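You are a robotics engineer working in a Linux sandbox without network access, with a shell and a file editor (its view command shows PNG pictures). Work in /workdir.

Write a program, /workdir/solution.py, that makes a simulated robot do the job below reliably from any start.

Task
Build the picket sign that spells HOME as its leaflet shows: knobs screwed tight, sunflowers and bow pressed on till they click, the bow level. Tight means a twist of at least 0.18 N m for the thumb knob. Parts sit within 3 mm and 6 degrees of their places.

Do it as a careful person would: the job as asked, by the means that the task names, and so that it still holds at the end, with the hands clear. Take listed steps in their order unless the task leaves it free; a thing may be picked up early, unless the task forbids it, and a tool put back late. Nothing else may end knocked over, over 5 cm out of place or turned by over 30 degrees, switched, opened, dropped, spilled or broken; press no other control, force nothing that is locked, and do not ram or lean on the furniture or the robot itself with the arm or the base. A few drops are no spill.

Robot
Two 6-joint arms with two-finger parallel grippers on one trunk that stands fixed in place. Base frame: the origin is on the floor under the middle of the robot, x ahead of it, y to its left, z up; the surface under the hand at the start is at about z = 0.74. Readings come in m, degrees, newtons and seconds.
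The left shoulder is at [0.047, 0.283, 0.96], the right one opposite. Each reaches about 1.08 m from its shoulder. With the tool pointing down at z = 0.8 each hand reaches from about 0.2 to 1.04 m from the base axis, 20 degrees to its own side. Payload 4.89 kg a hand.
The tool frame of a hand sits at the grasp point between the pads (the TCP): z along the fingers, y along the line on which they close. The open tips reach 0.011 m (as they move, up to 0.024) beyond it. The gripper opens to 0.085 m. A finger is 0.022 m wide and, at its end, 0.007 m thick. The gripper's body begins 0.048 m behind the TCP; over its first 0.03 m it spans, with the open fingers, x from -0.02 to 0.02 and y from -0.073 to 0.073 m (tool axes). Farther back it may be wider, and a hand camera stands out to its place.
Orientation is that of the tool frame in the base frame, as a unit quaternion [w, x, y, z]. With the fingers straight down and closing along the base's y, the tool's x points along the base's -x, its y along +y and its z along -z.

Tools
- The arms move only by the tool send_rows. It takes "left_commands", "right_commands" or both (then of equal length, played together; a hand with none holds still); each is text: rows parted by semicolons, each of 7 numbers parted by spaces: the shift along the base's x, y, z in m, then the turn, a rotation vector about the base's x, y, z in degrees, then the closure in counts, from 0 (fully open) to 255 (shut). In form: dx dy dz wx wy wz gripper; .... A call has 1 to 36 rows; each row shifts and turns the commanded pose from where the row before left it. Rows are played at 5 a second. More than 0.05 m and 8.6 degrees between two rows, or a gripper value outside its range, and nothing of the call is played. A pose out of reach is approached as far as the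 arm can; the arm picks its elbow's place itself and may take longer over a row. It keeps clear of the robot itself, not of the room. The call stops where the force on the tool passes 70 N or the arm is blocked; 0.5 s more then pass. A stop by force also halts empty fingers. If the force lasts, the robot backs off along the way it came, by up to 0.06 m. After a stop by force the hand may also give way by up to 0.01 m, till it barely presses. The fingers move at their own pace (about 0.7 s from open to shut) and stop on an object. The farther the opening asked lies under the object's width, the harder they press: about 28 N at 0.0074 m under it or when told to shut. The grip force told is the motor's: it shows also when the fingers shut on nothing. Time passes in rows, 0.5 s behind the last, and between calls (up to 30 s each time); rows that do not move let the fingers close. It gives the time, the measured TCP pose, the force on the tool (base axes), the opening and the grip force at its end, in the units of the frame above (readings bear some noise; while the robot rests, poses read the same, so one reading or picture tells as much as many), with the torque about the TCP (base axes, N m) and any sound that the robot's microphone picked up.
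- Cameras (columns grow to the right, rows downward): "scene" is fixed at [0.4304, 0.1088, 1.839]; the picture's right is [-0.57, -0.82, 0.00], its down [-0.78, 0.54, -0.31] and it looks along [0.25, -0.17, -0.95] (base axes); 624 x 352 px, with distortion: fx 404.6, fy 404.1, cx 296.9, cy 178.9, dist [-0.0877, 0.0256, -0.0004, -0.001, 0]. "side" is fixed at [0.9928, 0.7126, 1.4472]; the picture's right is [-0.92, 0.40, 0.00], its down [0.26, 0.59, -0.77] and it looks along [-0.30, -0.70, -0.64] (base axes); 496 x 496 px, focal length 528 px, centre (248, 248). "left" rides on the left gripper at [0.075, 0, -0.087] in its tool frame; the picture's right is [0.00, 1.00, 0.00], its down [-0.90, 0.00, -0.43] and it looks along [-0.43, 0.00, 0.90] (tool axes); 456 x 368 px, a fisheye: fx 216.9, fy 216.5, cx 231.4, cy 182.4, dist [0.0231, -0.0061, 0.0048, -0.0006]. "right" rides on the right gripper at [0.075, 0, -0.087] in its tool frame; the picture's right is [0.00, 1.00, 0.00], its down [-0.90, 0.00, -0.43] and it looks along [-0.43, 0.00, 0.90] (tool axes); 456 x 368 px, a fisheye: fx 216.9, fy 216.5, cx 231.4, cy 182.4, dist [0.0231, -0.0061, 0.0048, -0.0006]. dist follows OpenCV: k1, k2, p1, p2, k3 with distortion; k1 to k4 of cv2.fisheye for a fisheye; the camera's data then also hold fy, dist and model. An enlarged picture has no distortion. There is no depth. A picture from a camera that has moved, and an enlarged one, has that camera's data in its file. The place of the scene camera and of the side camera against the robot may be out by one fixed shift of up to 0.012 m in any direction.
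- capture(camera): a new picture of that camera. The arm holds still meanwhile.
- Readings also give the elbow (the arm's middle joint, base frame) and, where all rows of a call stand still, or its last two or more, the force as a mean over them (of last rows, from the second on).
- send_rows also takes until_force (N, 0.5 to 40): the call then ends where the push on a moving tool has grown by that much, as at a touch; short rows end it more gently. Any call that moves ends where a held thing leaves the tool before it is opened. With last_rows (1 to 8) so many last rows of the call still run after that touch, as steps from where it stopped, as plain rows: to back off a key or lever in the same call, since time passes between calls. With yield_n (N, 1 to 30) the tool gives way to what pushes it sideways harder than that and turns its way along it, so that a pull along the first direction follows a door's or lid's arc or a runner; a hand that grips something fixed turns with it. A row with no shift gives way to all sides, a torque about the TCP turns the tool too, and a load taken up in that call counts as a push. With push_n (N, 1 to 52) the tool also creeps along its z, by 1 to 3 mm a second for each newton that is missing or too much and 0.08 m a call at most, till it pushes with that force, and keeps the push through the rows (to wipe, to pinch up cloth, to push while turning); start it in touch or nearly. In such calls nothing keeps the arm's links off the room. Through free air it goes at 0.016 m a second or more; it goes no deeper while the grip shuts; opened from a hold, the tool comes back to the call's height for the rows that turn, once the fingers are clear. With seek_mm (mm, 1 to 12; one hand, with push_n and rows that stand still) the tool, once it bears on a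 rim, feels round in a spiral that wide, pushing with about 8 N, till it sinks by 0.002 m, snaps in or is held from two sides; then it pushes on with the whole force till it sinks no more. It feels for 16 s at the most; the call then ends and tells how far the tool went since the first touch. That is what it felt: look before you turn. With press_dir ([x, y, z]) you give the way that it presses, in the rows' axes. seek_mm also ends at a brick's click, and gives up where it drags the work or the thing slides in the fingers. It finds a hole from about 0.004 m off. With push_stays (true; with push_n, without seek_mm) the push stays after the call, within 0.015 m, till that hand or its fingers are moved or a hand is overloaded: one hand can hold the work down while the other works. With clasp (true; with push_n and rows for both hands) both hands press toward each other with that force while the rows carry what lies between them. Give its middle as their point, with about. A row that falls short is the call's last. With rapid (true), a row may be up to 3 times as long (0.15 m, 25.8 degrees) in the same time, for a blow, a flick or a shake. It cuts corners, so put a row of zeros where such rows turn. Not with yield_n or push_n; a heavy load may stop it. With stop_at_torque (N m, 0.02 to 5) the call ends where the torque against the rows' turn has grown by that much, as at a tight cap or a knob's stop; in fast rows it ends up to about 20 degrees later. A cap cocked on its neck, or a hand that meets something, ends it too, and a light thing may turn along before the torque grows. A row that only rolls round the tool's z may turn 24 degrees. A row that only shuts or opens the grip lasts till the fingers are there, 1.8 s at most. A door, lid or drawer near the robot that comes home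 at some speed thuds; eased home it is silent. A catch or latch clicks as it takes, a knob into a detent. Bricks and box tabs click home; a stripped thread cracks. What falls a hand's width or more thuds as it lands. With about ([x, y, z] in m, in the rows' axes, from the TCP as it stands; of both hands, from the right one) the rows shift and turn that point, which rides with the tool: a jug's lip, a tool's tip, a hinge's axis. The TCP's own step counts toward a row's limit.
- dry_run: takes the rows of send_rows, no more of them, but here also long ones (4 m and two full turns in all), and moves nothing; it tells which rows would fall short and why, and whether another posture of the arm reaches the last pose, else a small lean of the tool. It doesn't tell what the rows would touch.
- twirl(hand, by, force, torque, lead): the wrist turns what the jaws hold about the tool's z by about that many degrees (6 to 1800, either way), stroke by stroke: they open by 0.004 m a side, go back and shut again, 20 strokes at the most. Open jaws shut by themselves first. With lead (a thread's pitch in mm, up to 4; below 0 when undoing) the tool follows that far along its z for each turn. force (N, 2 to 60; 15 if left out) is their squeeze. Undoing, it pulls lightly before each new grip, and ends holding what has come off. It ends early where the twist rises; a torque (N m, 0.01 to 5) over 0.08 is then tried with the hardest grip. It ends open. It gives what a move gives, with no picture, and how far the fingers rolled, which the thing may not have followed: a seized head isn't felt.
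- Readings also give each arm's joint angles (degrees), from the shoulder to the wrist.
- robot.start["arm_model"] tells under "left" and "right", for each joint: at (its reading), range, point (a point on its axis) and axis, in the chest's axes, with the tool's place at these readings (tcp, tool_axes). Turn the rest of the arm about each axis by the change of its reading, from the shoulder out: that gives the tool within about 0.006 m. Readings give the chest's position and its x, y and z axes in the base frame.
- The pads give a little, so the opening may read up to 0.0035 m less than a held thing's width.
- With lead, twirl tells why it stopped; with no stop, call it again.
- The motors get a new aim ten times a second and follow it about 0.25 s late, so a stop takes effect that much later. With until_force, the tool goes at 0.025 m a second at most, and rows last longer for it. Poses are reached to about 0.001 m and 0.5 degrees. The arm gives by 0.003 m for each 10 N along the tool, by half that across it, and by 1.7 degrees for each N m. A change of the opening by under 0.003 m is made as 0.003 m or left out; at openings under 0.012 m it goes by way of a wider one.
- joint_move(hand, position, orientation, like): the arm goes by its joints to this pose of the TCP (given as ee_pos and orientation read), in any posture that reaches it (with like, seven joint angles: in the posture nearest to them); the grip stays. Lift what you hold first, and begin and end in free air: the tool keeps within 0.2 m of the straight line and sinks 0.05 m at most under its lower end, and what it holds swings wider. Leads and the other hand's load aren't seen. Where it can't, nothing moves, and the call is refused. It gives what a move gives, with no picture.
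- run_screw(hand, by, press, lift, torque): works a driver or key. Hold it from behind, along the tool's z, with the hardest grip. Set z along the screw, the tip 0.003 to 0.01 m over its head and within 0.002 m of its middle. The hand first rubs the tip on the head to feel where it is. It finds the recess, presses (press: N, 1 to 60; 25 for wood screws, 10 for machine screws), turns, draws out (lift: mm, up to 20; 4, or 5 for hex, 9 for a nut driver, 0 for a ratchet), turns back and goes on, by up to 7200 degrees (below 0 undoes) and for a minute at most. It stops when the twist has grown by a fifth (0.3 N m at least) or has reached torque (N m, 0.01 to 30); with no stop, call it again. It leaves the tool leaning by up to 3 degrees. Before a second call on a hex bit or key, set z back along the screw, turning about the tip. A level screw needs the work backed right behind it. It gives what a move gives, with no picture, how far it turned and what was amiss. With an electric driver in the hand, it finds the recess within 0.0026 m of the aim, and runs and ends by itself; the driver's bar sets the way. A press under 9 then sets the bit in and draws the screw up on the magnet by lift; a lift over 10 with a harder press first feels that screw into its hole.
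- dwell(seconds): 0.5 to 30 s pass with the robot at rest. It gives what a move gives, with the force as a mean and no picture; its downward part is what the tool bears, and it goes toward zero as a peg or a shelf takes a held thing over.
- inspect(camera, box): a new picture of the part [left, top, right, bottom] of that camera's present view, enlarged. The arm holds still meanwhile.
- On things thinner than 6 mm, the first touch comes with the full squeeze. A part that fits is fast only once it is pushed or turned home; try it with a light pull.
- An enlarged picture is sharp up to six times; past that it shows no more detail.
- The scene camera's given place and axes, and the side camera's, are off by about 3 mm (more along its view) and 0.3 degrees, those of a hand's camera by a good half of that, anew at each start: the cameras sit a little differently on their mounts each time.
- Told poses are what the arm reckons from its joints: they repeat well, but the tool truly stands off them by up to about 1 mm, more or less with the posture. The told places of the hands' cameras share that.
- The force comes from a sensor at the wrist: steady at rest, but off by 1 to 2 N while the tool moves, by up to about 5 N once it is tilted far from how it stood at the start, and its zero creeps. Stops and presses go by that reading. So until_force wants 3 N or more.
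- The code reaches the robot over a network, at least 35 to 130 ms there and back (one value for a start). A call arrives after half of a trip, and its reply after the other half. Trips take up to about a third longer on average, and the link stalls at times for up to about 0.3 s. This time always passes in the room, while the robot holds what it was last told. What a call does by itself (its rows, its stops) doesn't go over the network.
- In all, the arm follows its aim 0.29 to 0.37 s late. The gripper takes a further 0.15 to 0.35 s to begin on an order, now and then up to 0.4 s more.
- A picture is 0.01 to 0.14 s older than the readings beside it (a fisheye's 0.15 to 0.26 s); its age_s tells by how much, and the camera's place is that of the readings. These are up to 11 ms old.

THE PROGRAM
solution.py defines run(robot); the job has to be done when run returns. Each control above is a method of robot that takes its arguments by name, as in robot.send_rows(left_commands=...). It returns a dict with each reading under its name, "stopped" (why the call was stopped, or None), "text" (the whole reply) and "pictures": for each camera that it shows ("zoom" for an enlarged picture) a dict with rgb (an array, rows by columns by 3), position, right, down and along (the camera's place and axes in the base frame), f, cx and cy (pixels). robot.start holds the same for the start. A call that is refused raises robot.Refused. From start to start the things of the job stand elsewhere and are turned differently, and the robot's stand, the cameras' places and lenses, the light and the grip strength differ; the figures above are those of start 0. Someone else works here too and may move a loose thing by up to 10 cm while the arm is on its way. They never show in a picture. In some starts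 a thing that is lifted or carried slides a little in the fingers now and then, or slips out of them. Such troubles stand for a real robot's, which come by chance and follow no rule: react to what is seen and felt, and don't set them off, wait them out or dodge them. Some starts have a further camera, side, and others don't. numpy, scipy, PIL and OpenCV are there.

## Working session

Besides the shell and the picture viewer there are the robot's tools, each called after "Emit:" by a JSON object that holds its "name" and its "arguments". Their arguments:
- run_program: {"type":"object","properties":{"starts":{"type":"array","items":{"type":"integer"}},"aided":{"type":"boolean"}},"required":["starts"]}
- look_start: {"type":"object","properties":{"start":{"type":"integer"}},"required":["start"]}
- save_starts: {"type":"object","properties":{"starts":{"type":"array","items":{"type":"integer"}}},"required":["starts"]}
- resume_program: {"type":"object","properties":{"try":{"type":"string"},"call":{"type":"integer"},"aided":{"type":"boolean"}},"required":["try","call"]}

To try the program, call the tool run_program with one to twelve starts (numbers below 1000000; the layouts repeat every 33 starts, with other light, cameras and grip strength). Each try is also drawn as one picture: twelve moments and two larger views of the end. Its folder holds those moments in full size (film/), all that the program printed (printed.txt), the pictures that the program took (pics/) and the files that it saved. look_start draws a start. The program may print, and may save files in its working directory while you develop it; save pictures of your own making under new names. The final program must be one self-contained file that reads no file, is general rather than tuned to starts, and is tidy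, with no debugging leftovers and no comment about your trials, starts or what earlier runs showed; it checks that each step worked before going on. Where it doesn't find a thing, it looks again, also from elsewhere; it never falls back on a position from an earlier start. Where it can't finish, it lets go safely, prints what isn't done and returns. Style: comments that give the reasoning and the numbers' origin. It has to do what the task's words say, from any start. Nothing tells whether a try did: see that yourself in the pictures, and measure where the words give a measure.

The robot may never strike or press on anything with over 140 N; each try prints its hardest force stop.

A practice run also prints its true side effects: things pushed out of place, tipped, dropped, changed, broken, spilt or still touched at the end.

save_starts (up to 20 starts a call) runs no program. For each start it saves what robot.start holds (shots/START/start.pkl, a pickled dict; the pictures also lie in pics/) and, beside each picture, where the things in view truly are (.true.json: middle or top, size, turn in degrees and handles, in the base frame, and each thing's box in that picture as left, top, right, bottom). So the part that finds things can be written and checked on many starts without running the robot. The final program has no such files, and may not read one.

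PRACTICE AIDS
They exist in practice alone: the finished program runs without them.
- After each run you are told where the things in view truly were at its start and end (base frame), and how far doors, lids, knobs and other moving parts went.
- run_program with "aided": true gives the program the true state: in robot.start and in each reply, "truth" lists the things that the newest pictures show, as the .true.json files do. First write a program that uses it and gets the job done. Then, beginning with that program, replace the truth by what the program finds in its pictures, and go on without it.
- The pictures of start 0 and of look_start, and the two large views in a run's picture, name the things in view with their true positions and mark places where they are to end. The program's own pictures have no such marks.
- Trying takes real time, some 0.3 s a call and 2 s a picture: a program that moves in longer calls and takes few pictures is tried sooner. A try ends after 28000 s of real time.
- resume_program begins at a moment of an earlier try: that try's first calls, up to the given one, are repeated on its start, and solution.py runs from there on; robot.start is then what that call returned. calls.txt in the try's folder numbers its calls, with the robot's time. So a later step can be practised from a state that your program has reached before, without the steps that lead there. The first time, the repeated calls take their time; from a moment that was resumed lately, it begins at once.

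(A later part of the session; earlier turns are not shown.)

```bash
cd /workdir && wc -l src/*.py && cat src/40_survey.py
```

```text
    33 src/05_dev.py
   142 src/10_geom.py
   110 src/20_models.py
   256 src/30_fit.py
   264 src/40_survey.py
   186 src/50_arm.py
   184 src/55_grasp.py
   437 src/60_scene.py
   323 src/70_handling.py
   376 src/80_job.py
  2311 total


# ---------------------------------------------------------------- finding things by colour

TABLE_Z = 0.74  # the told height of the surface
BOARD_Z = TABLE_Z + 0.009  # the kit lies on a 9 mm board
FACE_Z = BOARD_Z + 0.014  # the back's face; most parts have their top within 3 mm of this height


def chroma(rgb):
    """Logarithms of red and of blue over green; the 6 keeps noise in the dark from having a hue."""
    logs = np.log(rgb + 6)
    return logs[..., 0] - logs[..., 1], logs[..., 2] - logs[..., 1]


def board_tint(view):
    """The board's chroma in a camera; all colours are judged against it, which undoes the cast.

    It is the tan that lies right below the camera: farther out the floor has nearly the same.
    """
    steps = np.linspace(-0.15, 0.15, 60)
    pixels = view.project(grid(view.eye[0] + steps, view.eye[1] + 2 * steps, BOARD_Z))
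    rgb = view.colours(pixels, 1)[view.inside(pixels)]
    red, blue = chroma(rgb)
    tan = (red > 0.05) & (red < 0.35) & (blue < -0.15) & (blue > -0.55) & (rgb[:, 1] > 70)
    lean = red + 0.57 * blue  # higher on the darker wood of the back and the rails
    tan &= lean < np.percentile(lean[tan], 20) + 0.05
    return np.median(red[tan]), np.median(blue[tan])


def paint(view, tint):
    """Per pixel: red and blue against the board's, and brightness against the board's."""
    rgb = cv2.GaussianBlur(view.rgb, (0, 0), 0.8)
    red, blue = chroma(rgb)
    red, blue, light = red - tint[0], blue - tint[1], rgb.mean(2)
    glaring = rgb.min(2) > 232  # clipped to a hueless white, which only paint and paper reach
    red[glaring], blue[glaring] = -0.15, 0.22
    board = (np.hypot(red, blue) < 0.07) & (light > 50)
    table = (np.hypot(red + 0.27, blue - 0.36) < 0.09) & (light > 60)
    levels = np.r_[light[board], light[table] / 1.2]
    return np.dstack([red, blue, light / (np.median(levels) if len(levels) > 500 else 140)])


def colour_classes(colour):
    """Masks by colour. Against the board (0, 0, 1) the table is about (-0.27, 0.36, 1.2), paper and
    white paint (-0.15, 0.2, 1.5), green paint (-0.29, 0.1, 1.1), the back and rails (0.1, 0.06,
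    0.7), black parts (-0.16, 0.3, 0.2 to 0.8 with their sheen) and petals (0.2, -0.7, 0.9)."""
    red, blue, light = np.moveaxis(colour, -1, 0)
    bluish = (blue - red > 0.535) & (blue > 0.25)
    greenish = (red < -0.17) & (blue + 1.3 * red <= -0.08) & ((blue > -0.03) | (red < -0.26))
    grey = (blue > 0.1) & (red < -0.05) & ~bluish & ~greenish
    return {
        'table': bluish & (light > 0.5),
        'board': (np.hypot(red, blue) < 0.09) & (light > 0.6),
        'white': grey & (light > 0.95),
        'paper': grey & (light > 0.95) & (blue - red < 0.48),
        'green': greenish & (light > 0.5),
        'leaf': greenish & (blue < 0.1) & (red < -0.33),
        'brown': (red + 0.57 * blue > 0.06) & (red > 0.025) & (blue < 0.2) & (light < 1.25),
        'black': (grey & (light < 0.85)) | ((light < 0.5) & (blue > 0.08) & (red < 0.05)),
        'yellow': (blue < -0.2) & (red > -0.2),  # in sunlight the petals' red clips
        'red': (red > 0.12) & (blue > 0.12) & (red + blue > 0.36),
    }


class Plan:
    """A top view of a patch of the table, pieced together from pictures and sorted by colour.

    With a room, sight lines that meet the leaflet or pass the table's edge are left out.
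    """

    def __init__(self, views, low, high, cell, height=FACE_Z, room=None):
        self.low, self.cell, self.height = np.asarray(low, float), cell, height
        xs, ys = (np.arange(a, b, cell) for a, b in zip(low, high))
        points = grid(xs, ys, height)
        colour = np.zeros(points.shape, np.float32)
        best = np.full(points.shape[:2], 0.45)  # cosine of the flattest sight line still used
        for view in views:
            pixels = view.project(points)
            rays = view.eye - points
            steep = rays[..., 2] / np.linalg.norm(rays, axis=2)
            ground = points - rays * (height - TABLE_Z) / rays[..., 2:]
            coarse = ground[::3, ::3]
            hiding = view.gripper + view.load + (room.leaflet if room else [])
            hidden = view.blocked(coarse.reshape(-1, 3), hiding, 1, 3 * MM)
            hidden = np.kron(hidden.reshape(coarse.shape[:2]), np.ones((3, 3), bool))
            use = view.inside(pixels) & ~hidden[:len(xs), :len(ys)] & (steep > best)
            if room:
                use &= within(room.table, ground, 0.003)
            if view.fisheye is not None:  # the lens's rim is dark
                use &= np.linalg.norm(pixels - view.centre, axis=2) < 0.97 * view.focal[0]
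            colour[use] = cv2.remap(view.paint, pixels.astype(np.float32), None,
                                    cv2.INTER_LINEAR)[use]
            best[use] = steep[use]
        self.colour = colour  #DEV
        self.seen = best > 0.45
        self.masks = {name: mask & self.seen for name, mask in colour_classes(colour).items()}
        self.open = self.seen.copy()

    def cells(self, points):
        """OpenCV drawing coordinates of world points."""
        cells = (np.asarray(points)[:, :2] - self.low) / self.cell
        return np.round(cells[:, ::-1]).astype(np.int32)

    def world(self, cells):
        return np.asarray(cells, float).reshape(-1, 2)[:, ::-1] * self.cell + self.low

    def area(self, points, grow=0.0):
        """The mask of the points' convex hull, grown (or shrunk) by so many metres."""
        mask = np.zeros(self.seen.shape, np.uint8)
        hull = cv2.convexHull(self.cells(points))
        cv2.fillConvexPoly(mask, hull, 1)
        cv2.polylines(mask, [hull], True, int(grow >= 0), max(1, int(2 * abs(grow) / self.cell)))
        return mask > 0

    def explain(self, parts, eye):
        """Take known parts' own colours out of the masks, so that what lies on them still shows.
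        Later parts cover earlier ones."""
        covered = np.zeros(self.seen.shape, bool)
        for part in parts[::-1]:
            rays = part.corners - eye
            corners = eye + rays * (self.height - eye[2]) / rays[:, 2:]
            for name in FOOTPRINTS[part.kind][0]:
                self.masks[name] &= covered | ~self.area(corners, 0.003)
            covered |= self.area(corners, -0.005)

    def patches(self, mask, least, thinnest):
        """Outlines of a mask's patches of at least that area, largest first, less thin threads."""
        brush = np.ones((int(thinnest / self.cell) | 1,) * 2)
        mask = cv2.morphologyEx(mask.astype(np.uint8), cv2.MORPH_OPEN, brush)
        loops = cv2.findContours(mask, cv2.RETR_EXTERNAL, cv2.CHAIN_APPROX_SIMPLE)[0]
        return [self.world(loop) for loop in sorted(loops, key=cv2.contourArea, reverse=True)
                if cv2.contourArea(loop) * self.cell ** 2 > least]

    def search(self, footprint, count):
        """The best matches of a footprint: (score, place, heading), best first.

        The score is how much of the footprint has its colours, less how much of a 7 mm band round
        it has them too. Each match is struck out, so nothing is found twice.
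        """
        colours, outlines, turns, least = footprint
        mask = (np.any([self.masks[name] for name in colours], 0) & self.open).astype(np.float32)
        shape = outline(outlines[0], 0)
        half = int((np.linalg.norm(shape, axis=1).max() + 0.012) / self.cell)
        score, turn_of = np.zeros(mask.shape), np.zeros(mask.shape)
        for corners, turn in itertools.product(outlines, turns):
            body = np.zeros((2 * half + 1,) * 2, np.uint8)
            spots = (outline(corners, 0) @ rot_z(turn).T)[:, 1::-1] / self.cell + half
            cv2.fillPoly(body, [np.round(spots * 8).astype(np.int32)], 1, shift=3)
            distance = cv2.distanceTransform(1 - body, cv2.DIST_L2, 3) * self.cell
            band = (distance > 0.002) & (distance < 0.009)
            response = cv2.filter2D(mask, -1, body / body.sum() - band / band.sum(),
                                    borderType=cv2.BORDER_CONSTANT)
            turn_of[response > score] = turn
            score = np.maximum(score, response)
        matches = []
        while len(matches) < count and score.max() > least:
            row, column = np.unravel_index(score.argmax(), score.shape)
            place = np.r_[self.world([column, row])[0], self.height]
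            matches.append((score[row, column], place, turn_of[row, column]))
            taken = carry(frame(place, rot_z(turn_of[row, column])), shape)
            self.open &= ~self.area(taken, 0.004)
            score[self.area(taken, 0.4 * np.ptp(shape, axis=0)[:2].min())] = 0
        return matches


def disc(radius):
    return ring(radius, 0)[:, :2] / MM


# kind: colour classes, footprints in mm, turns to try and the least score. A sunflower on its side
# shows little more than its green stalk; it scores over 0.5, the brass hanger under 0.4.
FOOTPRINTS = {
    'back': (['brown'], [oblong(-85, 85, -145, 145)], range(-90, 90, 5), 0.45),
    'rail': (['brown'], [RAIL_OUTLINE], range(-90, 90, 4), 0.45),
    'white picket': (['white'], [PICKET_OUTLINE], range(0, 360, 5), 0.5),
    'green picket': (['green', 'leaf'], [PICKET_OUTLINE], range(0, 360, 5), 0.5),
    'plaque': (['black', 'leaf', 'white', 'green'], [PLATE_OUTLINE], range(0, 180, 10), 0.5),
    'sunflower': (['yellow', 'leaf'], [disc(17), disc(9)], [0], 0.4),
    'bow': (['red'], [oblong(-7, 7, -23, 23)], range(0, 180, 10), 0.22),
    'knob': (['black'], [disc(14)], [0], 0.28),
}
SIGN_COLOURS = ['brown', 'white', 'green', 'black', 'leaf', 'yellow', 'red']
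# The large kinds are searched first, since their holes and shadows could pass for small parts.
KIT = {'back': 1, 'rail': 2, 'white picket': 2, 'green picket': 2, 'plaque': 4, 'sunflower': 4,
       'bow': 1, 'knob': 4}
TOPS = {'back': 0, 'rail': 6, 'white picket': 6, 'green picket': 6, 'plaque': 14, 'sunflower': 14,
        'bow': 14, 'knob': 14}  # how far (mm) a kind's origin usually lies under the plan
REACHED = (0.2, -0.95), (1.35, 0.95)  # corners of the region that the two hands can look at


def rectangle_round(points):
    return cv2.boxPoints(cv2.minAreaRect(np.asarray(points, np.float32))).astype(float)


def within(polygon, points, margin=0.0):
    """Which points lie inside a convex polygon by at least the margin, seen from above."""
    sides = ConvexHull(polygon).equations
    return (np.asarray(points)[..., :2] @ sides[:, :2].T + sides[:, 2]).max(-1) < -margin


class Room:
    """The fixed things, from a plan at the table's height: table, board, leaflet and walls."""

    def __init__(self, views):
        self.plan = plan = Plan(views, *REACHED, 0.003, TABLE_Z)
        self.table, self.board, self.leaflet = None, None, []
        blue = plan.patches(plan.masks['table'], 0.003, 0.03)
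        if not blue:
            return
        self.blue = np.vstack(blue)
        self.table = rectangle_round(self.blue)
        top = plan.area(self.table, -0.004)
        wooden = (plan.masks['board'] | plan.masks['brown']) & top
        for wood in plan.patches(wooden, 0.05, 0.015)[:1]:
            # Seen from over its middle, the board's top reaches out by 3 mm in this plan.
            self.board = rectangle_round(wood)
            self.board -= 0.003 * np.sign(self.board - self.board.mean(0))
            top[:plan.cells(self.board + 0.009)[:, 1].max()] = False
            for sheet in plan.patches(plan.masks['paper'] & top, 0.015, 0)[:1]:
                self.leaflet = self.wedge_over(sheet)

    @staticmethod
    def wedge_over(sheet):
        """The leaflet is an A-frame behind the board; its foot is the near side of the paper."""
        hull = cv2.approxPolyDP(cv2.convexHull(sheet.astype(np.float32)), 0.008, True)[:, 0]
        sides = [(a, b - a) for a, b in zip(hull, np.roll(hull, -1, 0))
                 if a[1] - b[1] > max(0.1, 2 * abs(a[0] - b[0]))]  # those that face the robot
        if not sides:
            return []
        corner, side = max(sides, key=lambda side: np.linalg.norm(side[1]))
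        axes = rot_z(np.degrees(np.arctan2(side[0], -side[1])))
        # Seams between the pictures bend that side, so its ends are taken from a 20 mm strip.
        behind, along = ((sheet - corner) @ axes[:2, :2]).T
        right, left = np.percentile(along[behind < 0.02], (0, 100))
        foot = frame(np.r_[corner, TABLE_Z] + axes[:, 1] * (left + right) / 2, axes)
        # It is an A3 sheet leaning back by 30 degrees; an unseen strip may be on either side.
        half = 210 + abs((left - right) / MM - 420) / 2
        return [(Solid(np.vstack([outline(oblong(0, 300, -half, half), 0),
                                  outline(oblong(130, 170, -half, half), 265)])), foot)]

    def slab(self):
        return prism(self.board / MM, TABLE_Z / MM - 9, BOARD_Z / MM)

    def over_ground(self, points):
        """The least distance of the points from the table and the board; below 0 inside them."""
        return min(points[:, 2].min() - TABLE_Z, self.slab.gap(points).min())

    def heights_near(self, point):
        """What a small thing at this place may stand on: table, board or, at its rim, either."""
        return [height for height, there in ((TABLE_Z, not within(self.board, point, 0.012)),
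                                             (BOARD_Z, within(self.board, point, -0.008))) if there]

    def bound(self, sense):
        """How far an arm's links may go to one side: to the table's edge, unless floor shows
        beyond it, as a wall may stand right there."""
        if self.table is None:
            return 0.0
        edge = (self.blue[:, 1] * sense).max() - 0.003
        strip = self.plan.area([(x, (edge + y) * sense) for x in (0.4, 1.0) for y in (0.05, 0.15)])
        seen = np.count_nonzero(strip & self.plan.seen)
        floor = np.count_nonzero(strip & (self.plan.masks['board'] | self.plan.masks['brown']))
        return edge + (0.1 if floor > max(0.5 * seen, 200) else 0.0)
```

```bash
cd /workdir && cat src/60_scene.py
```

```text
# ---------------------------------------------------------------- what lies where

WIDE = (12, 9, 6, 4, 3, 2, 2, 1.4, 1, 1)  # search widths (mm) from a rough guess
CLOSE = (3, 2, 1.4, 1, 1)  # and from a good one
FINE = (1.4, 1, 0.7, 0.5, 0.5)  # and in a close-up
FLAT = (15, 15, 6, 0.2, 0.2, 20)  # spreads of a part that lies flat
FREE = (15, 15, 15, 25, 25, 20)  # of one that leans on something
UPRIGHT = (8, 8, 1, 0.2, 0.2, 20)  # of a small one whose height is known
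LEANING = (5, 5, 5, 15, 15, 15)  # of a small one whose lean is roughly known
STILL = (0.1,) * 6  # and of one whose pose is only to be tested

# Turns from which the search for a small part's pose starts; knobs and sunflowers rest at about 50.
ROUND_TUMBLES = [rot(rot_z(turn)[0] * lean)
                 for lean, step in ((20, 90), (50, 45), (90, 45), (165, 90))
                 for turn in range(0, 360, step)]
BOW_TUMBLES = [rot([pitch, 0, 0]) @ rot([0, roll, 0])
               for pitch in (-15, 0, 15) for roll in range(-135, 181, 45)]


class Unfinished(Exception):
    """The job can't go on; the text says why."""


def coverage(view, part, others=()):
    """The share of the part's place in a picture that has the part's colours."""
    spread = np.random.default_rng(0)
    corners = part.model.solids[0].corners
    pairs = corners[spread.integers(len(corners), size=(400, 2))]
    share = spread.random((400, 1))
    points = pairs[:, 0] * share + pairs[:, 1] * (1 - share)
    points = carry(part.pose, 0.9 * points + 0.1 * corners.mean(0))
    pixels = view.project(points)
    seen = view.inside(pixels) & ~view.blocked(points, view.gripper + list(others))
    if np.count_nonzero(seen) < 20:
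        return 0.0
    columns, rows = np.round(pixels[seen]).astype(int).T
    classes = colour_classes(view.paint[rows, columns])
    return float(np.any([classes[name] for name in FOOTPRINTS[part.kind][0]], 0).mean())


def bore_evidence(views, pose):
    """From -1 to 1: whether a hole shows under a small part, in the pictures that face its foot.

    A hole has under a fifth of its rim's brightness; the bow's tartan keeps over half in green.
    """
    foot, votes = pose @ frame(axes=rot([180, 0, 0])), []
    for view in views:
        if angle(foot[:3, 2], view.eye - foot[:3, 3]) < 70:
            fit = fit_pose(BORE, foot, [view], (1.4, 1, 0.7), (1, 1) + STILL[2:])
            rings = carry(fit.pose, [ring(1.6, 0), ring(4.4, 0)])
            hole, rim = np.median(view.colours(view.project(rings))[..., 1], axis=1)
            note('        bore %.2f %.2f' % (fit.share, hole / rim), level=2)  #DEV
            votes += [1 if fit.share > 0.6 and hole < 0.45 * rim else -1] if fit.count else []
    return np.mean(votes) if votes else 0.0


def face_colours(views, pose, height, half=24):
    """A plaque's face as the pictures show it, at a millimetre a cell."""
    steps = np.arange(-half, half + 1)
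    points = carry(pose, grid(steps, steps, height) * MM)
    return np.mean([cv2.remap(view.paint, view.project(points).astype(np.float32), None,
                              cv2.INTER_LINEAR) for view in views], 0)


def read_plaque(views, pose):
    """Which plaque this is and which way is up: the name and the pose turned to match."""
    turns = [pose @ frame(axes=rot_z(turn)) for turn in (0, 90, 180, 270)]
    leafy = colour_classes(face_colours(views, pose, 22))
    if np.mean(leafy['leaf'] | leafy['green']) > 0.25:
        # The post is bare wood, the only thing on the wreath that is redder than the board's shade.
        spot = frame((POST_X * MM, 0, 0))
        redness = [face_colours(views, turned @ spot, POST_SHOULDER, 4)[..., 0].mean()
                   for turned in turns]
        note('      wreath', np.array(redness))  #DEV
        return 'wreath', turns[int(np.argmax(redness))]
    scores = {}
    for letter, corners in LETTERS.items():
        stencil = np.zeros((43, 43), np.float32)
        cv2.fillPoly(stencil, [np.round((np.array(corners)[:, ::-1] + 21) * 2).astype(np.int32)], 1,
                     shift=1)
        for index, turned in enumerate(turns):
            face = face_colours(views, turned, 16)[..., 2]
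            scores[letter, index] = cv2.matchTemplate(face, stencil, cv2.TM_CCOEFF_NORMED).max()
    letter, index = max(scores, key=scores.get)
    note('      letters', {l: round(float(max(v for k, v in scores.items() if k[0] == l)), 2) for l in LETTERS})  #DEV
    return (letter, turns[index]) if scores[letter, index] > 0.5 else ('plaque', pose)


class Scene:
    """The robot's picture of the table, and the looking and travelling that keep it true."""

    def __init__(self, robot):
        self.robot = robot
        self.arms = [Arm(robot, 'left'), Arm(robot, 'right')]
        self.room, self.back = None, None
        self.loose, self.mounted = [], []
        self.beds = []  # the kind and the pose of each part as it was first seen

    def others(self, part=None):
        """The bodies of everything but this part."""
        parts = [self.back] + self.loose + self.mounted
        return [body for other in parts if other is not part for body in other.bodies]

    # ---- getting about

    @staticmethod
    def berth(arm):
        """Where an arm waits: drawn back, and as far to its side as the room allows."""
        return arm.nearest(frame([0.42, 0.52 * arm.sense, 1.02], DOWN))

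    def park(self, arm):
        if np.linalg.norm((arm.pose - self.berth(arm))[:3, 3]) > 0.02:
            self.go(arm, self.berth(arm))

    @staticmethod
    def extent(arm, pose):
        """Points on the hand and on what it holds, with the tool at a pose."""
        held = [carry(pose @ arm.load.hold, arm.load.part.model.corners)] if arm.load else []
        return np.vstack([hand_at(pose, arm.opening)] + held)

    def off_leaflet(self, arm, pose):
        return clearance(self.extent(arm, pose), self.room.leaflet if self.room else [])

    def standoff(self, arm, pose, margin=0.02):
        """A pose to look from: this one, drawn back till it is in reach and off the leaflet."""
        pose = arm.nearest(pose)
        for _ in range(40):
            if self.off_leaflet(arm, pose) > margin:
                break
            pose = arm.nearest(shifted(pose, -0.01 * self.room.leaflet[0][1][:3, 0]))
        return pose

    def go(self, arm, goal):
        """Up, across and down; round the leaflet's front if it is near.

        A part is carried low and slowly, 25 mm over the tallest thing, so that a fall does little.
        """
        held = arm.load and arm.load.part
        tops = [part.corners[:, 2].max() for part in self.loose + self.mounted if part is not held]
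        tallest = max([FACE_Z + PEG_TOP * MM] + tops)
        hanging = max(pose[2, 3] - self.extent(arm, pose)[:, 2].min()
                      for pose in arm.path(arm.pose, goal, 1)[::3] + [goal])
        height = tallest + hanging + (0.025 if held else 0.04)
        start, end = (arm.nearest(shifted(pose, UP * max(0, height - pose[2, 3])))
                      for pose in (arm.pose, goal))
        route = [start, end]
        if min(self.off_leaflet(arm, pose) for pose in arm.path(start, end, 0.02)) < 0.012:
            foot = self.room.leaflet[0][1]
            # 0.13 m in front of the foot, the hand and its camera can spin freely.
            route[1:1] = [arm.nearest(shifted(pose, -foot[:3, 0] * max(
                0, carry(inverse(foot), pose[:3, 3])[0] + 0.13))) for pose in (start, end)]
        stopped = arm.move(*route, goal, step=0.03 if arm.load else 0.045)
        if LEFT_THE_TOOL in stopped:  # late news of a part that is already known to be gone
            self.go(arm, goal)
        elif stopped:
            raise Unfinished(f'the {arm.side} arm met something on its way')

    def other(self, arm):
        return self.arms[arm is self.arms[0]]

    def travel(self, arm, goal):
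        """Bring one arm to a pose, with the other one out of its way."""
        self.park(self.other(arm))
        self.go(arm, goal)

    def arm_for(self, part):
        return self.arms[int(part.middle[1] < self.back.pose[1, 3])]

    # ---- finding the parts

    def sweep(self, x, spin):
        """Whole pictures from along the table, each arm taking its half."""
        views = []
        for arm in self.arms:
            own = []
            for out in np.array([0.08, 0.27, 0.46]) * arm.sense - 0.04:
                self.travel(arm, arm.nearest(frame([x, out, 1.03], rot_z(spin * arm.sense) @ DOWN)))
                own.append(arm.picture())
                if self.room is None:
                    arm.bound = max(arm.bound, Room(own).bound(arm.sense))
            views += own
        return views

    def survey(self):
        """Find the fixed things and all parts that aren't mounted yet."""
        views = []
        for attempt in range(3):
            # First from over the middle; then from the near edge, where the floor is no backdrop.
            near = self.room.table[:, 0].min() if self.room else 0.45
            views += self.sweep(*[(0.72, 90), (near + 0.05, 0), (near + 0.2, 0)][attempt])
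            if self.room is None:
                room = Room(views)
                if room.board is None or (not room.leaflet and attempt < 2):
                    continue
                self.room = room
                for arm in self.arms:
                    arm.bound = room.bound(arm.sense)
            missing = self.take_stock(views)
            if not missing:
                return
        if self.back is None:
            raise Unfinished("the sign's back wasn't found")
        # What isn't on the table may have fallen onto the sign.
        for arm, kind in itertools.product(self.arms, missing):
            part = Part(kind, shifted(self.back.pose, [0, 0.07 * arm.sense, 0]))
            if (sum(other.kind == kind for other in self.loose + self.mounted) < KIT[kind]
                    and self.refind(part, self.overlook(arm, part))):
                self.loose.append(part)

    def take_stock(self, views):
        """List the loose parts; returns the kinds of which some are missing."""
        plan = Plan(views, self.room.table.min(0), self.room.table.max(0), 0.002, room=self.room)
        known = self.mounted + [self.back] if self.back else []
        for part in known:
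            plan.open &= ~plan.area(part.surround(0.004))
        self.loose, missing = [], []
        for kind, count in KIT.items():
            count -= sum(part.kind == kind for part in known)
            matches = plan.search(FOOTPRINTS[kind], count) if count else []
            if len(matches) < count:
                missing.append(kind)
            note('  stock', kind, [(round(float(s), 2), (p[:2] * 1000).round().tolist(), float(h)) for s, p, h in matches])  #DEV
            for _, place, turn in matches:
                part = Part(kind, frame(place - UP * TOPS[kind] * MM, rot_z(turn)))
                if kind == 'back':
                    self.back = part
                else:
                    self.loose.append(part)
        return missing

    # ---- keeping track of the sign

    def calibrate(self, arm):
        """Fit the camera's mount and the back's pose to views from all round the back."""
        for _ in range(3):
            views = []
            bearing = arm.posture(frame(self.back.middle, DOWN)).bearing
            for spin, pitch in ((0, 0), (75, 0), (150, 0), (0, 20), (-75, 0), (-150, 0)):
                axes = rot_z(spin + bearing) @ rot([0, pitch, 0]) @ DOWN
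                pose = frame(self.back.middle - 0.13 * axes[:, 2], axes)
                self.travel(arm, self.standoff(arm, pose))
                views.append(arm.picture(self.back.surround(0.01)))
            pose = fit_pose(BACK, self.back.pose, views, WIDE[:5], FLAT).pose
            mount, pose = fit_mount(BACK, pose, views, FACE_Z)
            shares = [fit_pose(BACK, pose, [view], (1,), STILL).share for view in views]
            note('calibrated', arm.side, mount[:3, 3] * 1000, rotvec(mount[:3, :3]), show(pose), np.array(shares))  #DEV
            if min(shares) > 0.4 * max(shares) > 0.12:  # it lay still for all of them
                break
            self.find_sign(arm)
        else:
            raise Unfinished("the sign's back couldn't be measured")
        # The brass hanger marks the sign's top: it is yellower than the board on the other side.
        ends = alike(pose, BARE_PLAQUE)
        blues = [np.mean([view.paint[tuple(np.round(pixel[::-1]).astype(int))][1] for view in views
                          for pixel in view.project(carry(end, HANGER)) if view.inside(pixel)])
                 for end in ends]
        note('    hanger', np.array(blues))  #DEV
        arm.mount, self.back.pose = mount, ends[int(np.argmin(blues))]

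    def move_sign(self, pose):
        self.back.pose = frame(np.r_[pose[:2, 3], FACE_Z], rot_z(heading(pose)))
        for part in self.mounted:
            part.pose = self.back.pose @ part.seat

    def fit_sign(self, views, guess):
        self.move_sign(guess)
        riders = [(part.model, part.pose, self.others(part))
                  for part in self.mounted if part.model in (PICKET, RAIL)]
        return fit_pose(BACK, guess, views, (3, 2, 2, 1.4, 1.4), (3, 3, 0.1, 0.02, 0.02, 1.5),
                        self.others(self.back), riders=riders)

    def search_sign(self, views, near):
        """The best fit round some poses. A wide search would take a shadow's edge for the back's,
        so several narrow ones are made."""
        steps = itertools.product((-5, 0, 5), (-5, 0, 5), (-2.5, 0, 2.5))
        fit = max((self.fit_sign(views, pose @ frame((x * MM, y * MM, 0), rot_z(turn)))
                   for (x, y, turn), pose in itertools.product(steps, near)),
                  key=lambda fit: fit.share)
        note('    sign search', (fit.pose - near[0])[:3, 3] * 1000, 'turn %.2f' % (heading(fit.pose) - heading(near[0])), 'share %.2f' % fit.share, fit.count)  #DEV
        return fit

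    def follow_sign(self, views):
        """Keep track of the sign, which slides a little as it is worked on; False if it is gone."""
        before = self.back.pose
        fit = self.fit_sign(views, before)
        note('    sign', [v.number for v in views], (fit.pose - before)[:3, 3] * 1000, 'turn %.2f' % (heading(fit.pose) - heading(before)), 'share %.2f' % fit.share, fit.count)  #DEV
        if fit.share < 0.38:
            fit = self.search_sign(views, [before])
        self.move_sign(fit.pose if fit.share > 0.3 else before)
        return fit.share > 0.3

    def find_sign(self, arm):
        """Search for the sign from three sides, as someone may have moved it by up to 0.1 m."""
        views, before = [], self.back.pose
        for offset in ([0, 0.12, 0.22], [0.1, 0, 0.22], [0, -0.12, 0.22]):
            self.travel(arm, self.standoff(arm, frame(before[:3, 3] + offset, DOWN)))
            views.append(arm.picture())
        plan = Plan(views, before[:2, 3] - 0.28, before[:2, 3] + 0.28, 0.002, room=self.room)
        for part in self.loose:
            if not (arm.load and arm.load.part is part):
                plan.open &= ~plan.area(part.corners, 0.003)
        corners = np.vstack([part.corners for part in [self.back] + self.mounted])
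        corners = carry(inverse(before), corners)[:, :2] / MM
        footprint = (SIGN_COLOURS, [corners[ConvexHull(corners).vertices]],
                     heading(before) + np.arange(-90, 90, 2), 0.3)
        found = [frame(place, rot_z(turn)) for _, place, turn in plan.search(footprint, 1)]
        note('    FIND SIGN', [show(pose) for pose in found])  #DEV
        fit = self.search_sign(views, found + [before])
        self.move_sign(fit.pose if fit.share > 0.2 else before)
        if fit.share <= 0.2:
            raise Unfinished("the sign isn't to be seen")

    # ---- measuring a loose part

    def overlook(self, arm, part, spin=0):
        """A whole picture from over a part, with the fingers spread out of the way."""
        arm.aim_jaws(FULL_OPENING)
        self.travel(arm, self.standoff(arm, frame(part.middle + 0.16 * UP, rot_z(spin) @ DOWN)))
        return arm.picture()

    def refind(self, part, view):
        """Search a wide picture for a part, which someone may have moved by up to 0.1 m."""
        half = 0.115 + part.model.radius
        plan = Plan([view], part.middle[:2] - half, part.middle[:2] + half, 0.0015, room=self.room)
        known = [self.back] + self.mounted + self.loose
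        plan.explain([other for other in known if other is not part], view.eye)
        matches = plan.search(FOOTPRINTS[part.kind], 1)
        note('    refind', [(round(float(s), 2), ((p - part.middle)[:2] * 1000).round().tolist(), float(h)) for s, p, h in matches])  #DEV
        for _, place, turn in matches:
            part.name = part.kind
            part.pose = frame(place - UP * TOPS[part.kind] * MM, rot_z(turn))
        return bool(matches)

    def locate(self, part, arm, spin=0):
        """Measure a loose part from three sides; gives the pictures, or None if it is gone."""
        wide = self.overlook(arm, part, spin)
        if not self.refind(part, wide):
            return None
        views, height = [wide], max(0.1, part.model.radius)
        for offset in ([-0.04, 0.06 * arm.sense, height], [0.04, -0.06 * arm.sense, height]):
            pose = frame(part.middle + rot_z(spin) @ offset, rot_z(spin) @ DOWN)
            self.travel(arm, self.standoff(arm, pose))
            views.append(arm.picture(part.surround(0.025 if self.on_sign(part) else 0.012)))
        fit = (self.tumbled_pose(part, views) if part.kind in TUMBLING
               else self.best_pose(part, views, self.first_guesses(part, wide)))
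        if part.kind == 'plaque':
            part.name, part.pose = read_plaque(views[1:], fit.pose)
            fit = self.best_pose(part, views, [part.pose])
        part.pose = fit.pose
        there = all(self.shows(view, part) for view in views[1:])
        note('  located', part.name, show(part.pose), 'share %.2f' % fit.share, 'views', views[0].number, '' if there else 'NOT THERE')  #DEV
        return views if there else None

    def on_sign(self, part):
        return within(carry(self.back.pose, PANEL.corners)[:, :2], part.corners).any()

    def first_guesses(self, part, view):
        """Poses that fit the colour match, which knows neither the height nor a plaque's way up."""
        ray = (view.eye - part.middle) / (view.eye - part.middle)[2]
        heights = (0, 0.014, 0.028, 0.042) if self.on_sign(part) else (0,)
        turns = (0, 90) if part.kind == 'plaque' else (0,)
        return [shifted(part.pose, ray * height) @ frame(axes=rot_z(turn))
                for height in heights for turn in turns]

    def shows(self, view, part):
        """Whether the part's colours and edges are where it is believed to be."""
        others = self.others(part)
        covered = coverage(view, part, others)
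        share = fit_pose(part.model, part.pose, [view], (1.4,), STILL, others).share
        note('      shows', view.number, 'covered %.2f share %.2f' % (covered, share))  #DEV
        return covered > 0.15 and share > 0.22

    def best_pose(self, part, views, guesses):
        """The part's pose: flat, unless a leaning one fits clearly better."""
        model, others = part.model, self.others(part)
        level = [frame(guess[:3, 3], rot(swing(guess[:3, 2], UP)) @ guess[:3, :3])
                 for guess in guesses]
        flat = max((fit_pose(model, guess, views, WIDE, FLAT, others) for guess in level),
                   key=lambda fit: fit.share)
        middle = frame(model.middle)
        guesses = guesses + [flat.pose @ middle @ frame(axes=rot(10 * way)) @ inverse(middle)
                             for way in np.vstack([np.eye(3)[:2], -np.eye(3)[:2]])
                             if part.kind != 'rail' or way[0]]
        spread = FREE if part.kind != 'rail' else FREE[:4] + (0.5, 20)  # a rail's roll hardly shows
        free = max((fit_pose(model, guess, views, WIDE, spread, others) for guess in guesses),
                   key=lambda fit: fit.share)
        note('      flat %.2f' % flat.share, show(flat.pose), 'free %.2f' % free.share, show(free.pose))  #DEV
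        return flat if free.share < flat.share + 0.05 or tilt(free.pose) < 1.5 else free

    def resting_poses(self, part, view, turns):
        """Poses that fit a small part's colour match, turned so and resting on what is below."""
        model, ray = part.model, (view.eye - part.middle) / (view.eye - part.middle)[2]
        grounds = self.room.heights_near(part.middle)
        if self.on_sign(part):
            grounds += [FACE_Z + layers * PLANK * MM for layers in range(5)]
        for ground, turn in itertools.product(grounds, turns):
            axes = part.pose[:3, :3] @ turn
            rise = ground - ((model.corners - model.middle) @ axes[2]).min() - part.middle[2]
            yield frame(part.middle + ray * rise, axes) @ frame(-model.middle)

    def tumbled_pose(self, part, views):
        """The pose of a small part, which may lie any way up.

        Its shadow is as large as itself, so the searches are narrow ones, from many starts.
        """
        model, others = part.model, self.others(part)

        def merit(fit):
            """A pose inside something else hides its outline, so few points make a poor fit."""
            corners = carry(fit.pose, model.corners)
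            sunk = -min(self.room.over_ground(corners), clearance(corners, others) + 2 * MM) / MM
            return fit.share * min(1.0, fit.count / 120) - 0.03 * max(0.0, sunk - 1.5)

        def best_from(shifts):
            def starts(turns):
                return [shifted(pose, shift) for shift in shifts
                        for pose in self.resting_poses(part, views[0], turns)]

            upright = max((fit_pose(model, pose, views, WIDE[2:], UPRIGHT, others)
                           for pose in starts([np.eye(3)])), key=merit)
            fits = [fit_pose(model, pose, views, (6, 4, 3, 2, 2), LEANING, others)
                    for pose in starts(ROUND_TUMBLES if model.period == ROUND else BOW_TUMBLES)]
            # Upside down, a knob or the bow has much the same outline: only the hole tells.
            over = frame(model.middle, rot([0, 180, 0])) @ frame(-model.middle)
            poses = [fit.pose for fit in sorted(fits, key=merit)[-4:]]
            fits = [upright] + [fit_pose(model, pose, views, CLOSE, LEANING, others)
                                for pose in poses + [poses[-1] @ over, upright.pose @ over]]
            note('      poses', ['%.2f@%.0f' % (merit(f) + 0.2 * bore_evidence(views[1:], f.pose) + 0.05 * (f is upright), tilt(f.pose)) for f in fits])  #DEV
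            return max(fits, key=lambda fit: merit(fit) + 0.05 * (fit is upright)
                       + 0.2 * bore_evidence(views[1:], fit.pose))

        best = best_from([np.zeros(3)])
        if merit(best) < 0.66:  # the colour match may have been centred on one end of the part
            best = best_from([np.zeros(3), *ring(9, 0, count=6)])
        return best
```

```bash
cd /workdir && cat src/70_handling.py
```

```text
# ---------------------------------------------------------------- picking up and putting down

GIVE = 0.3 * MM  # how far the arm gives along the tool for each newton
SQUEEZE = 0.0  # the opening that asks for the full grip


def lean_cost(tool):
    return lean_of(tool) / 30 + (lean_of(tool) / 28) ** 2


def failure_cost(tool, failed):
    """Poses with the pads where they have failed before are dear, the very same ones dearer."""
    return sum(2 + 1.5 * (turn_between(tool, other) < 25) for other in failed
               if np.linalg.norm((tool - other)[:3, 3]) < 0.012
               and abs(tool[:3, 1] @ other[:3, 1]) > 0.94)


class Handling(Scene):
    """Choosing a grasp, taking a part with it and laying it down again."""

    # ---- planning

    def picks(self, part, mounting):
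        """All ways to take a part where it lies, as (cost, arm, grasp), cheapest first."""
        if part.model.period == ROUND:  # turn its frame so that spin 0 closes along a level line
            axis = part.pose[:3, 2]
            level = unit(np.cross(UP, axis * [1, 1, 0] if 1 < tilt(part.pose) < 179 else [1, 0, 0]))
            across = unit(np.cross(level, axis))
            part.pose = frame(part.pose[:3, 3], np.c_[across, np.cross(axis, across), axis])
        found = []
        for grasp in grasps_of(part, mounting):
            tool = part.pose @ grasp.tool
            if grasp.slack > 0 and lean_of(tool) < 50:
                cost = (grasp.cost + grasp.faces.cost * (3 if mounting else 1) + lean_cost(tool)
                        + abs(lean_and_spin(tool[:3, :3])[1]) / 400
                        + failure_cost(tool, part.failed))
                found += [(cost + (arm is not self.arm_for(part)), arm, grasp)
                          for arm in self.arms if self.may_go(arm, tool)]
        return sorted(found, key=lambda pick: pick[0])

    def may_go(self, arm, tool):
        """Whether an arm can work at this pose and draw back from it, clear of the parked one."""
        return (all(arm.reaches(shifted(tool, -back * tool[:3, 2])) for back in (0, 0.035))
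                and arm.sense * (tool[1, 3] - self.berth(self.other(arm))[1, 3]) > 0.18)

    def rehearse(self, arm, *stations):
        """Whether the robot would take a hand down to each pose, once the other one is parked.

        Only the robot knows where an arm meets the trunk or the other arm."""
        other, goals = self.other(arm), []
        for tool in stations:
            behind = arm.nearest(shifted(tool, -0.045 * tool[:3, 2]))
            goals += [arm.nearest(shifted(behind, 0.04 * UP)), tool, behind]
        first, then = other.strides(self.berth(other)), arm.strides(*goals)
        try:
            reply = self.robot.dry_run(**other.commands(first + [np.zeros(6)] * len(then)),
                                       **arm.commands([np.zeros(6)] * len(first) + then))
        except self.robot.Refused:  # the way winds too much for one call
            note('    REHEARSAL REFUSED')  #DEV
            return False
        if 'fall short' in reply['text']: note('      rehearsal', reply['text'])  #DEV
        return 'fall short' not in reply['text']

    def crowding(self, tool, opening, bodies, overlap=1.5 * MM):
        """A cost for how near the hand comes to things; infinite where it would hit them. The
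        hand's outline is a generous one, so a little overlap is no contact yet."""
        points = hand_at(tool, opening)
        ground = self.room.over_ground(points)
        gap = min(clearance(points, bodies), clearance(points, self.room.leaflet) - 0.008)
        if ground < 0 or gap < -overlap:
            return np.inf
        return (max(0.0, 1.5 - ground / MM) + max(0.0, 4 - gap / MM)) / 1.5

    def plan(self, part, picks, goals):
        """The cheapest way to carry a part, or None; goals(grasp) gives (cost, pose) to end in."""
        best, others = Carry(None, None, None, None, np.inf), self.others(part)
        for cost, arm, grasp in picks:
            if cost >= best.cost:
                break
            tool = part.pose @ grasp.tool
            # Wide jaws forgive more; narrow ones fit between neighbours.
            crowded, opening = min(
                (self.crowding(tool, opening, others) + extra, opening) for extra, opening in
                ((0, grasp.width + 0.016), (1, grasp.width + 0.008)))
            if cost + crowded >= best.cost:
                continue
            ends = [(cost + crowded + extra + lean_cost(goal @ grasp.tool)
                     + turn_between(goal @ grasp.tool, tool) / 400, goal)
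                    for extra, goal in goals(grasp)]
            for total, goal in sorted(ends, key=lambda end: end[0]):
                if total < best.cost and self.may_go(arm, goal @ grasp.tool):
                    total += self.crowding(goal @ grasp.tool, grasp.width + 0.004, others)
                    if total < best.cost:
                        if not self.rehearse(arm, tool, goal @ grasp.tool):
                            break
                        best = Carry(arm, grasp, opening, goal, total)
        return best

    def plan_mounting(self, part, target):
        goals = [(0, goal) for goal in alike(target, part.model)]
        return self.plan(part, self.picks(part, True), lambda grasp: goals)

    def free_spots(self, part, target):
        """Flat places to put a part down: bare table, the two lanes of the board beside the back,
        which carry no support sticks, or where such a part lay at first. The nearest to the target
        come first."""
        others, spots = self.others(part) + self.room.leaflet, []

        def patch(margin):
            low, high = part.model.corners.min(0) - margin, part.model.corners.max(0) + margin
            return list(itertools.product(*np.linspace(low, high, 24).T[:2], [0.006]))

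        wide, narrow = patch(0.012), patch(0)
        for x, y in itertools.product(np.arange(-0.13, 0.3, 0.03), np.arange(-0.57, 0.58, 0.03)):
            lane = 0.18 < abs(y) < 0.25
            pose = frame(np.r_[carry(self.back.pose, [x, y, 0])[:2], BOARD_Z if lane else TABLE_Z],
                         self.back.pose[:3, :3])
            area = carry(pose, wide)
            on_board = within(self.room.board, area)
            if ((on_board.all() and np.ptp(area[:, 1]) < 0.09 if lane else not on_board.any())
                    and within(self.room.table, area, 0.02).all()
                    and clearance(area, others) > 0.008):
                spots.append(pose)
        for kind, pose in self.beds:
            area = carry(pose, narrow)
            # Pickets and rails rest on sticks, and evenly only if they lie square to the board.
            square = abs(wrap(heading(pose) - heading(self.back.pose), 180)) < 6
            if (MODELS[kind] is MODELS[part.kind] and (square or part.model.radius < 0.05)
                    and within(self.room.board, area, -0.003).all()
                    and clearance(area, others) > 0.004):
                spots.append(pose)
        if part.model.period == 360:  # the wrist's stops may allow one way round only
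            middle = frame(part.model.middle)
            spots += [pose @ middle @ frame(axes=rot_z(180)) @ inverse(middle) for pose in spots]
        return sorted(spots, key=lambda pose: np.linalg.norm(
            carry(pose, part.model.middle)[:2] - target[:2, 3]) + turn_between(pose, target) / 9000)

    @staticmethod
    def lay_downs(part, grasp, spot):
        """Poses in which to let a part go on a spot, with their costs. The hand can't lean more
        than 45 degrees, but a small part rights itself from a lean, and one that is upside down
        gains by being laid on its side."""
        found, spun, righting = [], rot_z(grasp.spin), TUMBLING.get(part.kind, 0)
        turns = range(0, 360, 30 if part.kind in TUMBLING else part.model.period)
        for left in {grasp.pitch - np.clip(grasp.pitch, -lean, lean) for lean in (25, 35, 45)}:
            if left and not righting:
                continue
            tipped = frame(axes=spun @ rot([0, -left, 0]) @ spun.T)
            lowest = min(carry(tipped, part.model.corners)[:, 2].min(),
                         hand_at(tipped @ grasp.tool, grasp.width)[:, 2].min() - 1.5 * MM)
            cost = abs(left) / (12 if abs(left) <= righting else 3)
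            found += [(cost, shifted(spot @ frame(axes=rot_z(turn)) @ tipped, -lowest * UP))
                      for turn in turns]
        return found

    def plan_restaging(self, part, target):
        """A way to lay a part down somewhere from where it can be mounted."""
        picks, plans = self.picks(part, False), [Carry(None, None, None, None, np.inf)]
        lying, tried = part.pose, []
        for spot in self.free_spots(part, target):
            if any(np.linalg.norm(spot - other) < 0.05 for other in tried):
                continue
            part.pose = spot
            onward = self.plan_mounting(part, target).cost
            part.pose = lying
            if onward < 5:
                tried.append(spot)
                goals = functools.partial(self.lay_downs, part, spot=spot)
                plans.append(self.plan(part, picks, goals))
                plans[-1].cost += onward
            if plans[-1].cost < 6 or len(tried) > 9:
                break
        return min(plans, key=lambda plan: plan.cost)

    # ---- taking

    @staticmethod
    def touch_down(arm, way, steps, force=5):
        """Move by the steps (mm) along a direction till something pushes back; short steps stop
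        more gently. Tells whether something did."""
        rows = [np.r_[way * step * MM, 0, 0, 0] for step in steps]
        return bool(arm.play(rows, until_force=force))

    def hover(self, arm, tool, opening):
        arm.aim_jaws(opening)
        self.travel(arm, self.standoff(arm, shifted(tool, -0.045 * tool[:3, 2]), 0.005))

    def straddle(self, arm, tool, grasp):
        """Bring the open fingers down round a part; False if they don't get deep enough."""
        way = tool[:3, 2]
        arm.settle(shifted(tool, -0.027 * way))
        touched = self.touch_down(arm, way, [4] * 5 + [2, 2, 1, 1, 1])
        short = (tool - arm.pose)[:3, 3] @ way
        if short > (min(2.5 * MM, grasp.slack + 0.5 * MM) if touched else 5 * MM):
            note('    BLOCKED', short, touched)  #DEV
            return False
        arm.settle(shifted(tool, -way * (short + MM if touched else 0)))
        return True

    def refit(self, part, views):
        """Improve a located part's pose with a further picture; False if it has been moved."""
        if not self.shows(views[-1], part):
            note('    MOVED')  #DEV
            return False
        lean = 0.2 if tilt(part.pose) < 1 else 2
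        part.pose = fit_pose(part.model, part.pose, views, CLOSE, (2, 2, 2, lean, lean, 2),
                             self.others(part)).pose
        note('    refit', show(part.pose))  #DEV
        return True

    def close_on(self, part, plan, views):
        """Go in, correcting the aim with a picture before and after, and shut the jaws."""
        arm, grasp = plan.arm, plan.grasp
        self.hover(arm, part.pose @ grasp.tool, plan.opening)
        views = views + [arm.picture(part.surround(0.008))]
        if not (self.refit(part, views) and self.straddle(arm, part.pose @ grasp.tool, grasp)
                and self.refit(part, views + [arm.picture(part.surround(0.006))])):
            return False
        aside, way = (part.pose @ grasp.tool - arm.pose)[:3, 3], arm.pose[:3, 2]
        arm.settle(shifted(arm.pose, aside - way * (aside @ way)))
        arm.jaws(SQUEEZE)
        note('    gripped', arm.opening, 'hold', show(inverse(arm.pose) @ part.pose))  #DEV
        if -4.5 * MM < arm.opening - grasp.width < 2 * MM:  # the pads may give by 3.5 mm
            return True
        note('    WRONG WIDTH')  #DEV
        arm.jaws(plan.opening)
        return False

    def take(self, part, plan, views):
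        """Pick a part up; returns the load, or None."""
        arm = plan.arm
        part.failed.append(part.pose @ plan.grasp.tool)  # till it is seen to work
        if not self.close_on(part, plan, views):
            arm.slide(-0.04 * arm.pose[:3, 2])
            return None
        hold = inverse(arm.pose) @ part.pose
        # The pads centre the part between them, while it still lies at the height it had.
        hold = shifted(hold, [0, -carry(hold, plan.grasp.centre)[1], 0])
        arm.load = load = Load(arm, part, plan.grasp, hold)
        self.look_at_load(load, (1.5, 1, 0.2, 0.3, 0.3, 2))
        if self.touch_down(arm, UP, [5] * 6, 6):  # no part weighs a newton, so it is caught
            note('    CAUGHT')  #DEV
            self.let_go(load)
            return None
        part.fast, part.failed = False, []
        return load

    @staticmethod
    def look_at_load(load, spread=None):
        """Measure how the part sits in the jaws; tells whether it was seen well.

        Without a spread, it is taken for one that may have slid down or swung between the pads.
        """
        part, far = load.part, spread is None
        spread = spread or (0.5, 0.2, 2, 0.3, 1.5, 0.7)
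        if part.kind == 'sunflower':  # its heart alone doesn't show a lean
            spread = spread[:3] + STILL[3:]
        part.pose = load.pose
        view = load.arm.picture(part.surround(0.005))

        def fit_from(hold):
            return fit_pose(part.model, view.tool @ hold, [view], (4,) + CLOSE, spread,
                            axes=view.tool[:3, :3])

        fit = fit_from(load.hold)
        if far and fit.share < 0.5:
            pads = frame(carry(load.hold, load.grasp.centre))
            best = max((fit_from(shifted(pads, [x, 0, z]) @ frame(axes=rot([0, pitch, 0]))
                                 @ inverse(pads) @ load.hold)
                        for x, z, pitch in itertools.product((-0.004, 0, 0.004), (0, 0.005),
                                                             (-14, -7, 0, 7, 14))),
                       key=lambda fit: fit.share)
            note('    SLID? %.2f %.2f' % (fit.share, best.share))  #DEV
            fit = best if best.share > fit.share + 0.1 else fit
        hold, part.pose = inverse(view.tool) @ fit.pose, fit.pose
        note('    in hand', view.number, 'shift', (hold - load.hold)[:3, 3] * 1000, 'turn', rotvec(hold[:3, :3] @ load.hold[:3, :3].T), 'share %.2f' % fit.share, 'w', load.arm.opening)  #DEV
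        load.hold = hold
        return fit.share > 0.25

    # ---- putting down

    @staticmethod
    def unload(arm):
        """Draw back till the tool no longer presses, or it would spring forward when opened."""
        for _ in range(4):
            if arm.force[2] > 2.5:
                arm.slide(UP * GIVE * (arm.force[2] + 1), rest=2)

    def let_go(self, load, spare=0.003):
        """Take the push off, open just enough and draw the fingers out."""
        arm = load.arm
        arm.load, load.part.pose = None, load.pose
        self.unload(arm)
        arm.jaws(load.width + spare)
        arm.slide(-0.03 * arm.pose[:3, 2], 0.01)

    def put_down(self, load, goal):
        self.travel(load.arm, shifted(load.tool_for(goal), UP * 0.03))
        self.look_at_load(load)
        if not load.arm.move(shifted(load.tool_for(goal), UP * 0.008), rest=0, until_force=6):
            self.touch_down(load.arm, -UP, [1] * 22, 4)
        self.let_go(load, 0.01)

    def set_aside(self, load):
        """Lay a part down flat on a free place, or else where it was taken from."""
        part, others = load.part, self.others(load.part)
        note('    SET ASIDE')  #DEV
        for spot in self.free_spots(part, load.origin):
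            goal = nearest_alike(spot, part.model, load.pose)
            tool = load.tool_for(goal)
            if self.may_go(load.arm, tool) and self.crowding(tool, load.width + 0.01, others) < 2:
                return self.put_down(load, goal)
        return self.put_down(load, load.origin)

    @staticmethod
    def give_up_load(arm):
        """After a slip: the part lies somewhere below the hand."""
        load, arm.load = arm.load, None
        note('    DROPPED at', show(load.pose), arm.reply['time_s'])  #DEV
        load.part.pose = frame(np.r_[load.pose[:2, 3], BOARD_Z], rot_z(heading(load.pose)))
        arm.jaws(load.width + 0.004)
```

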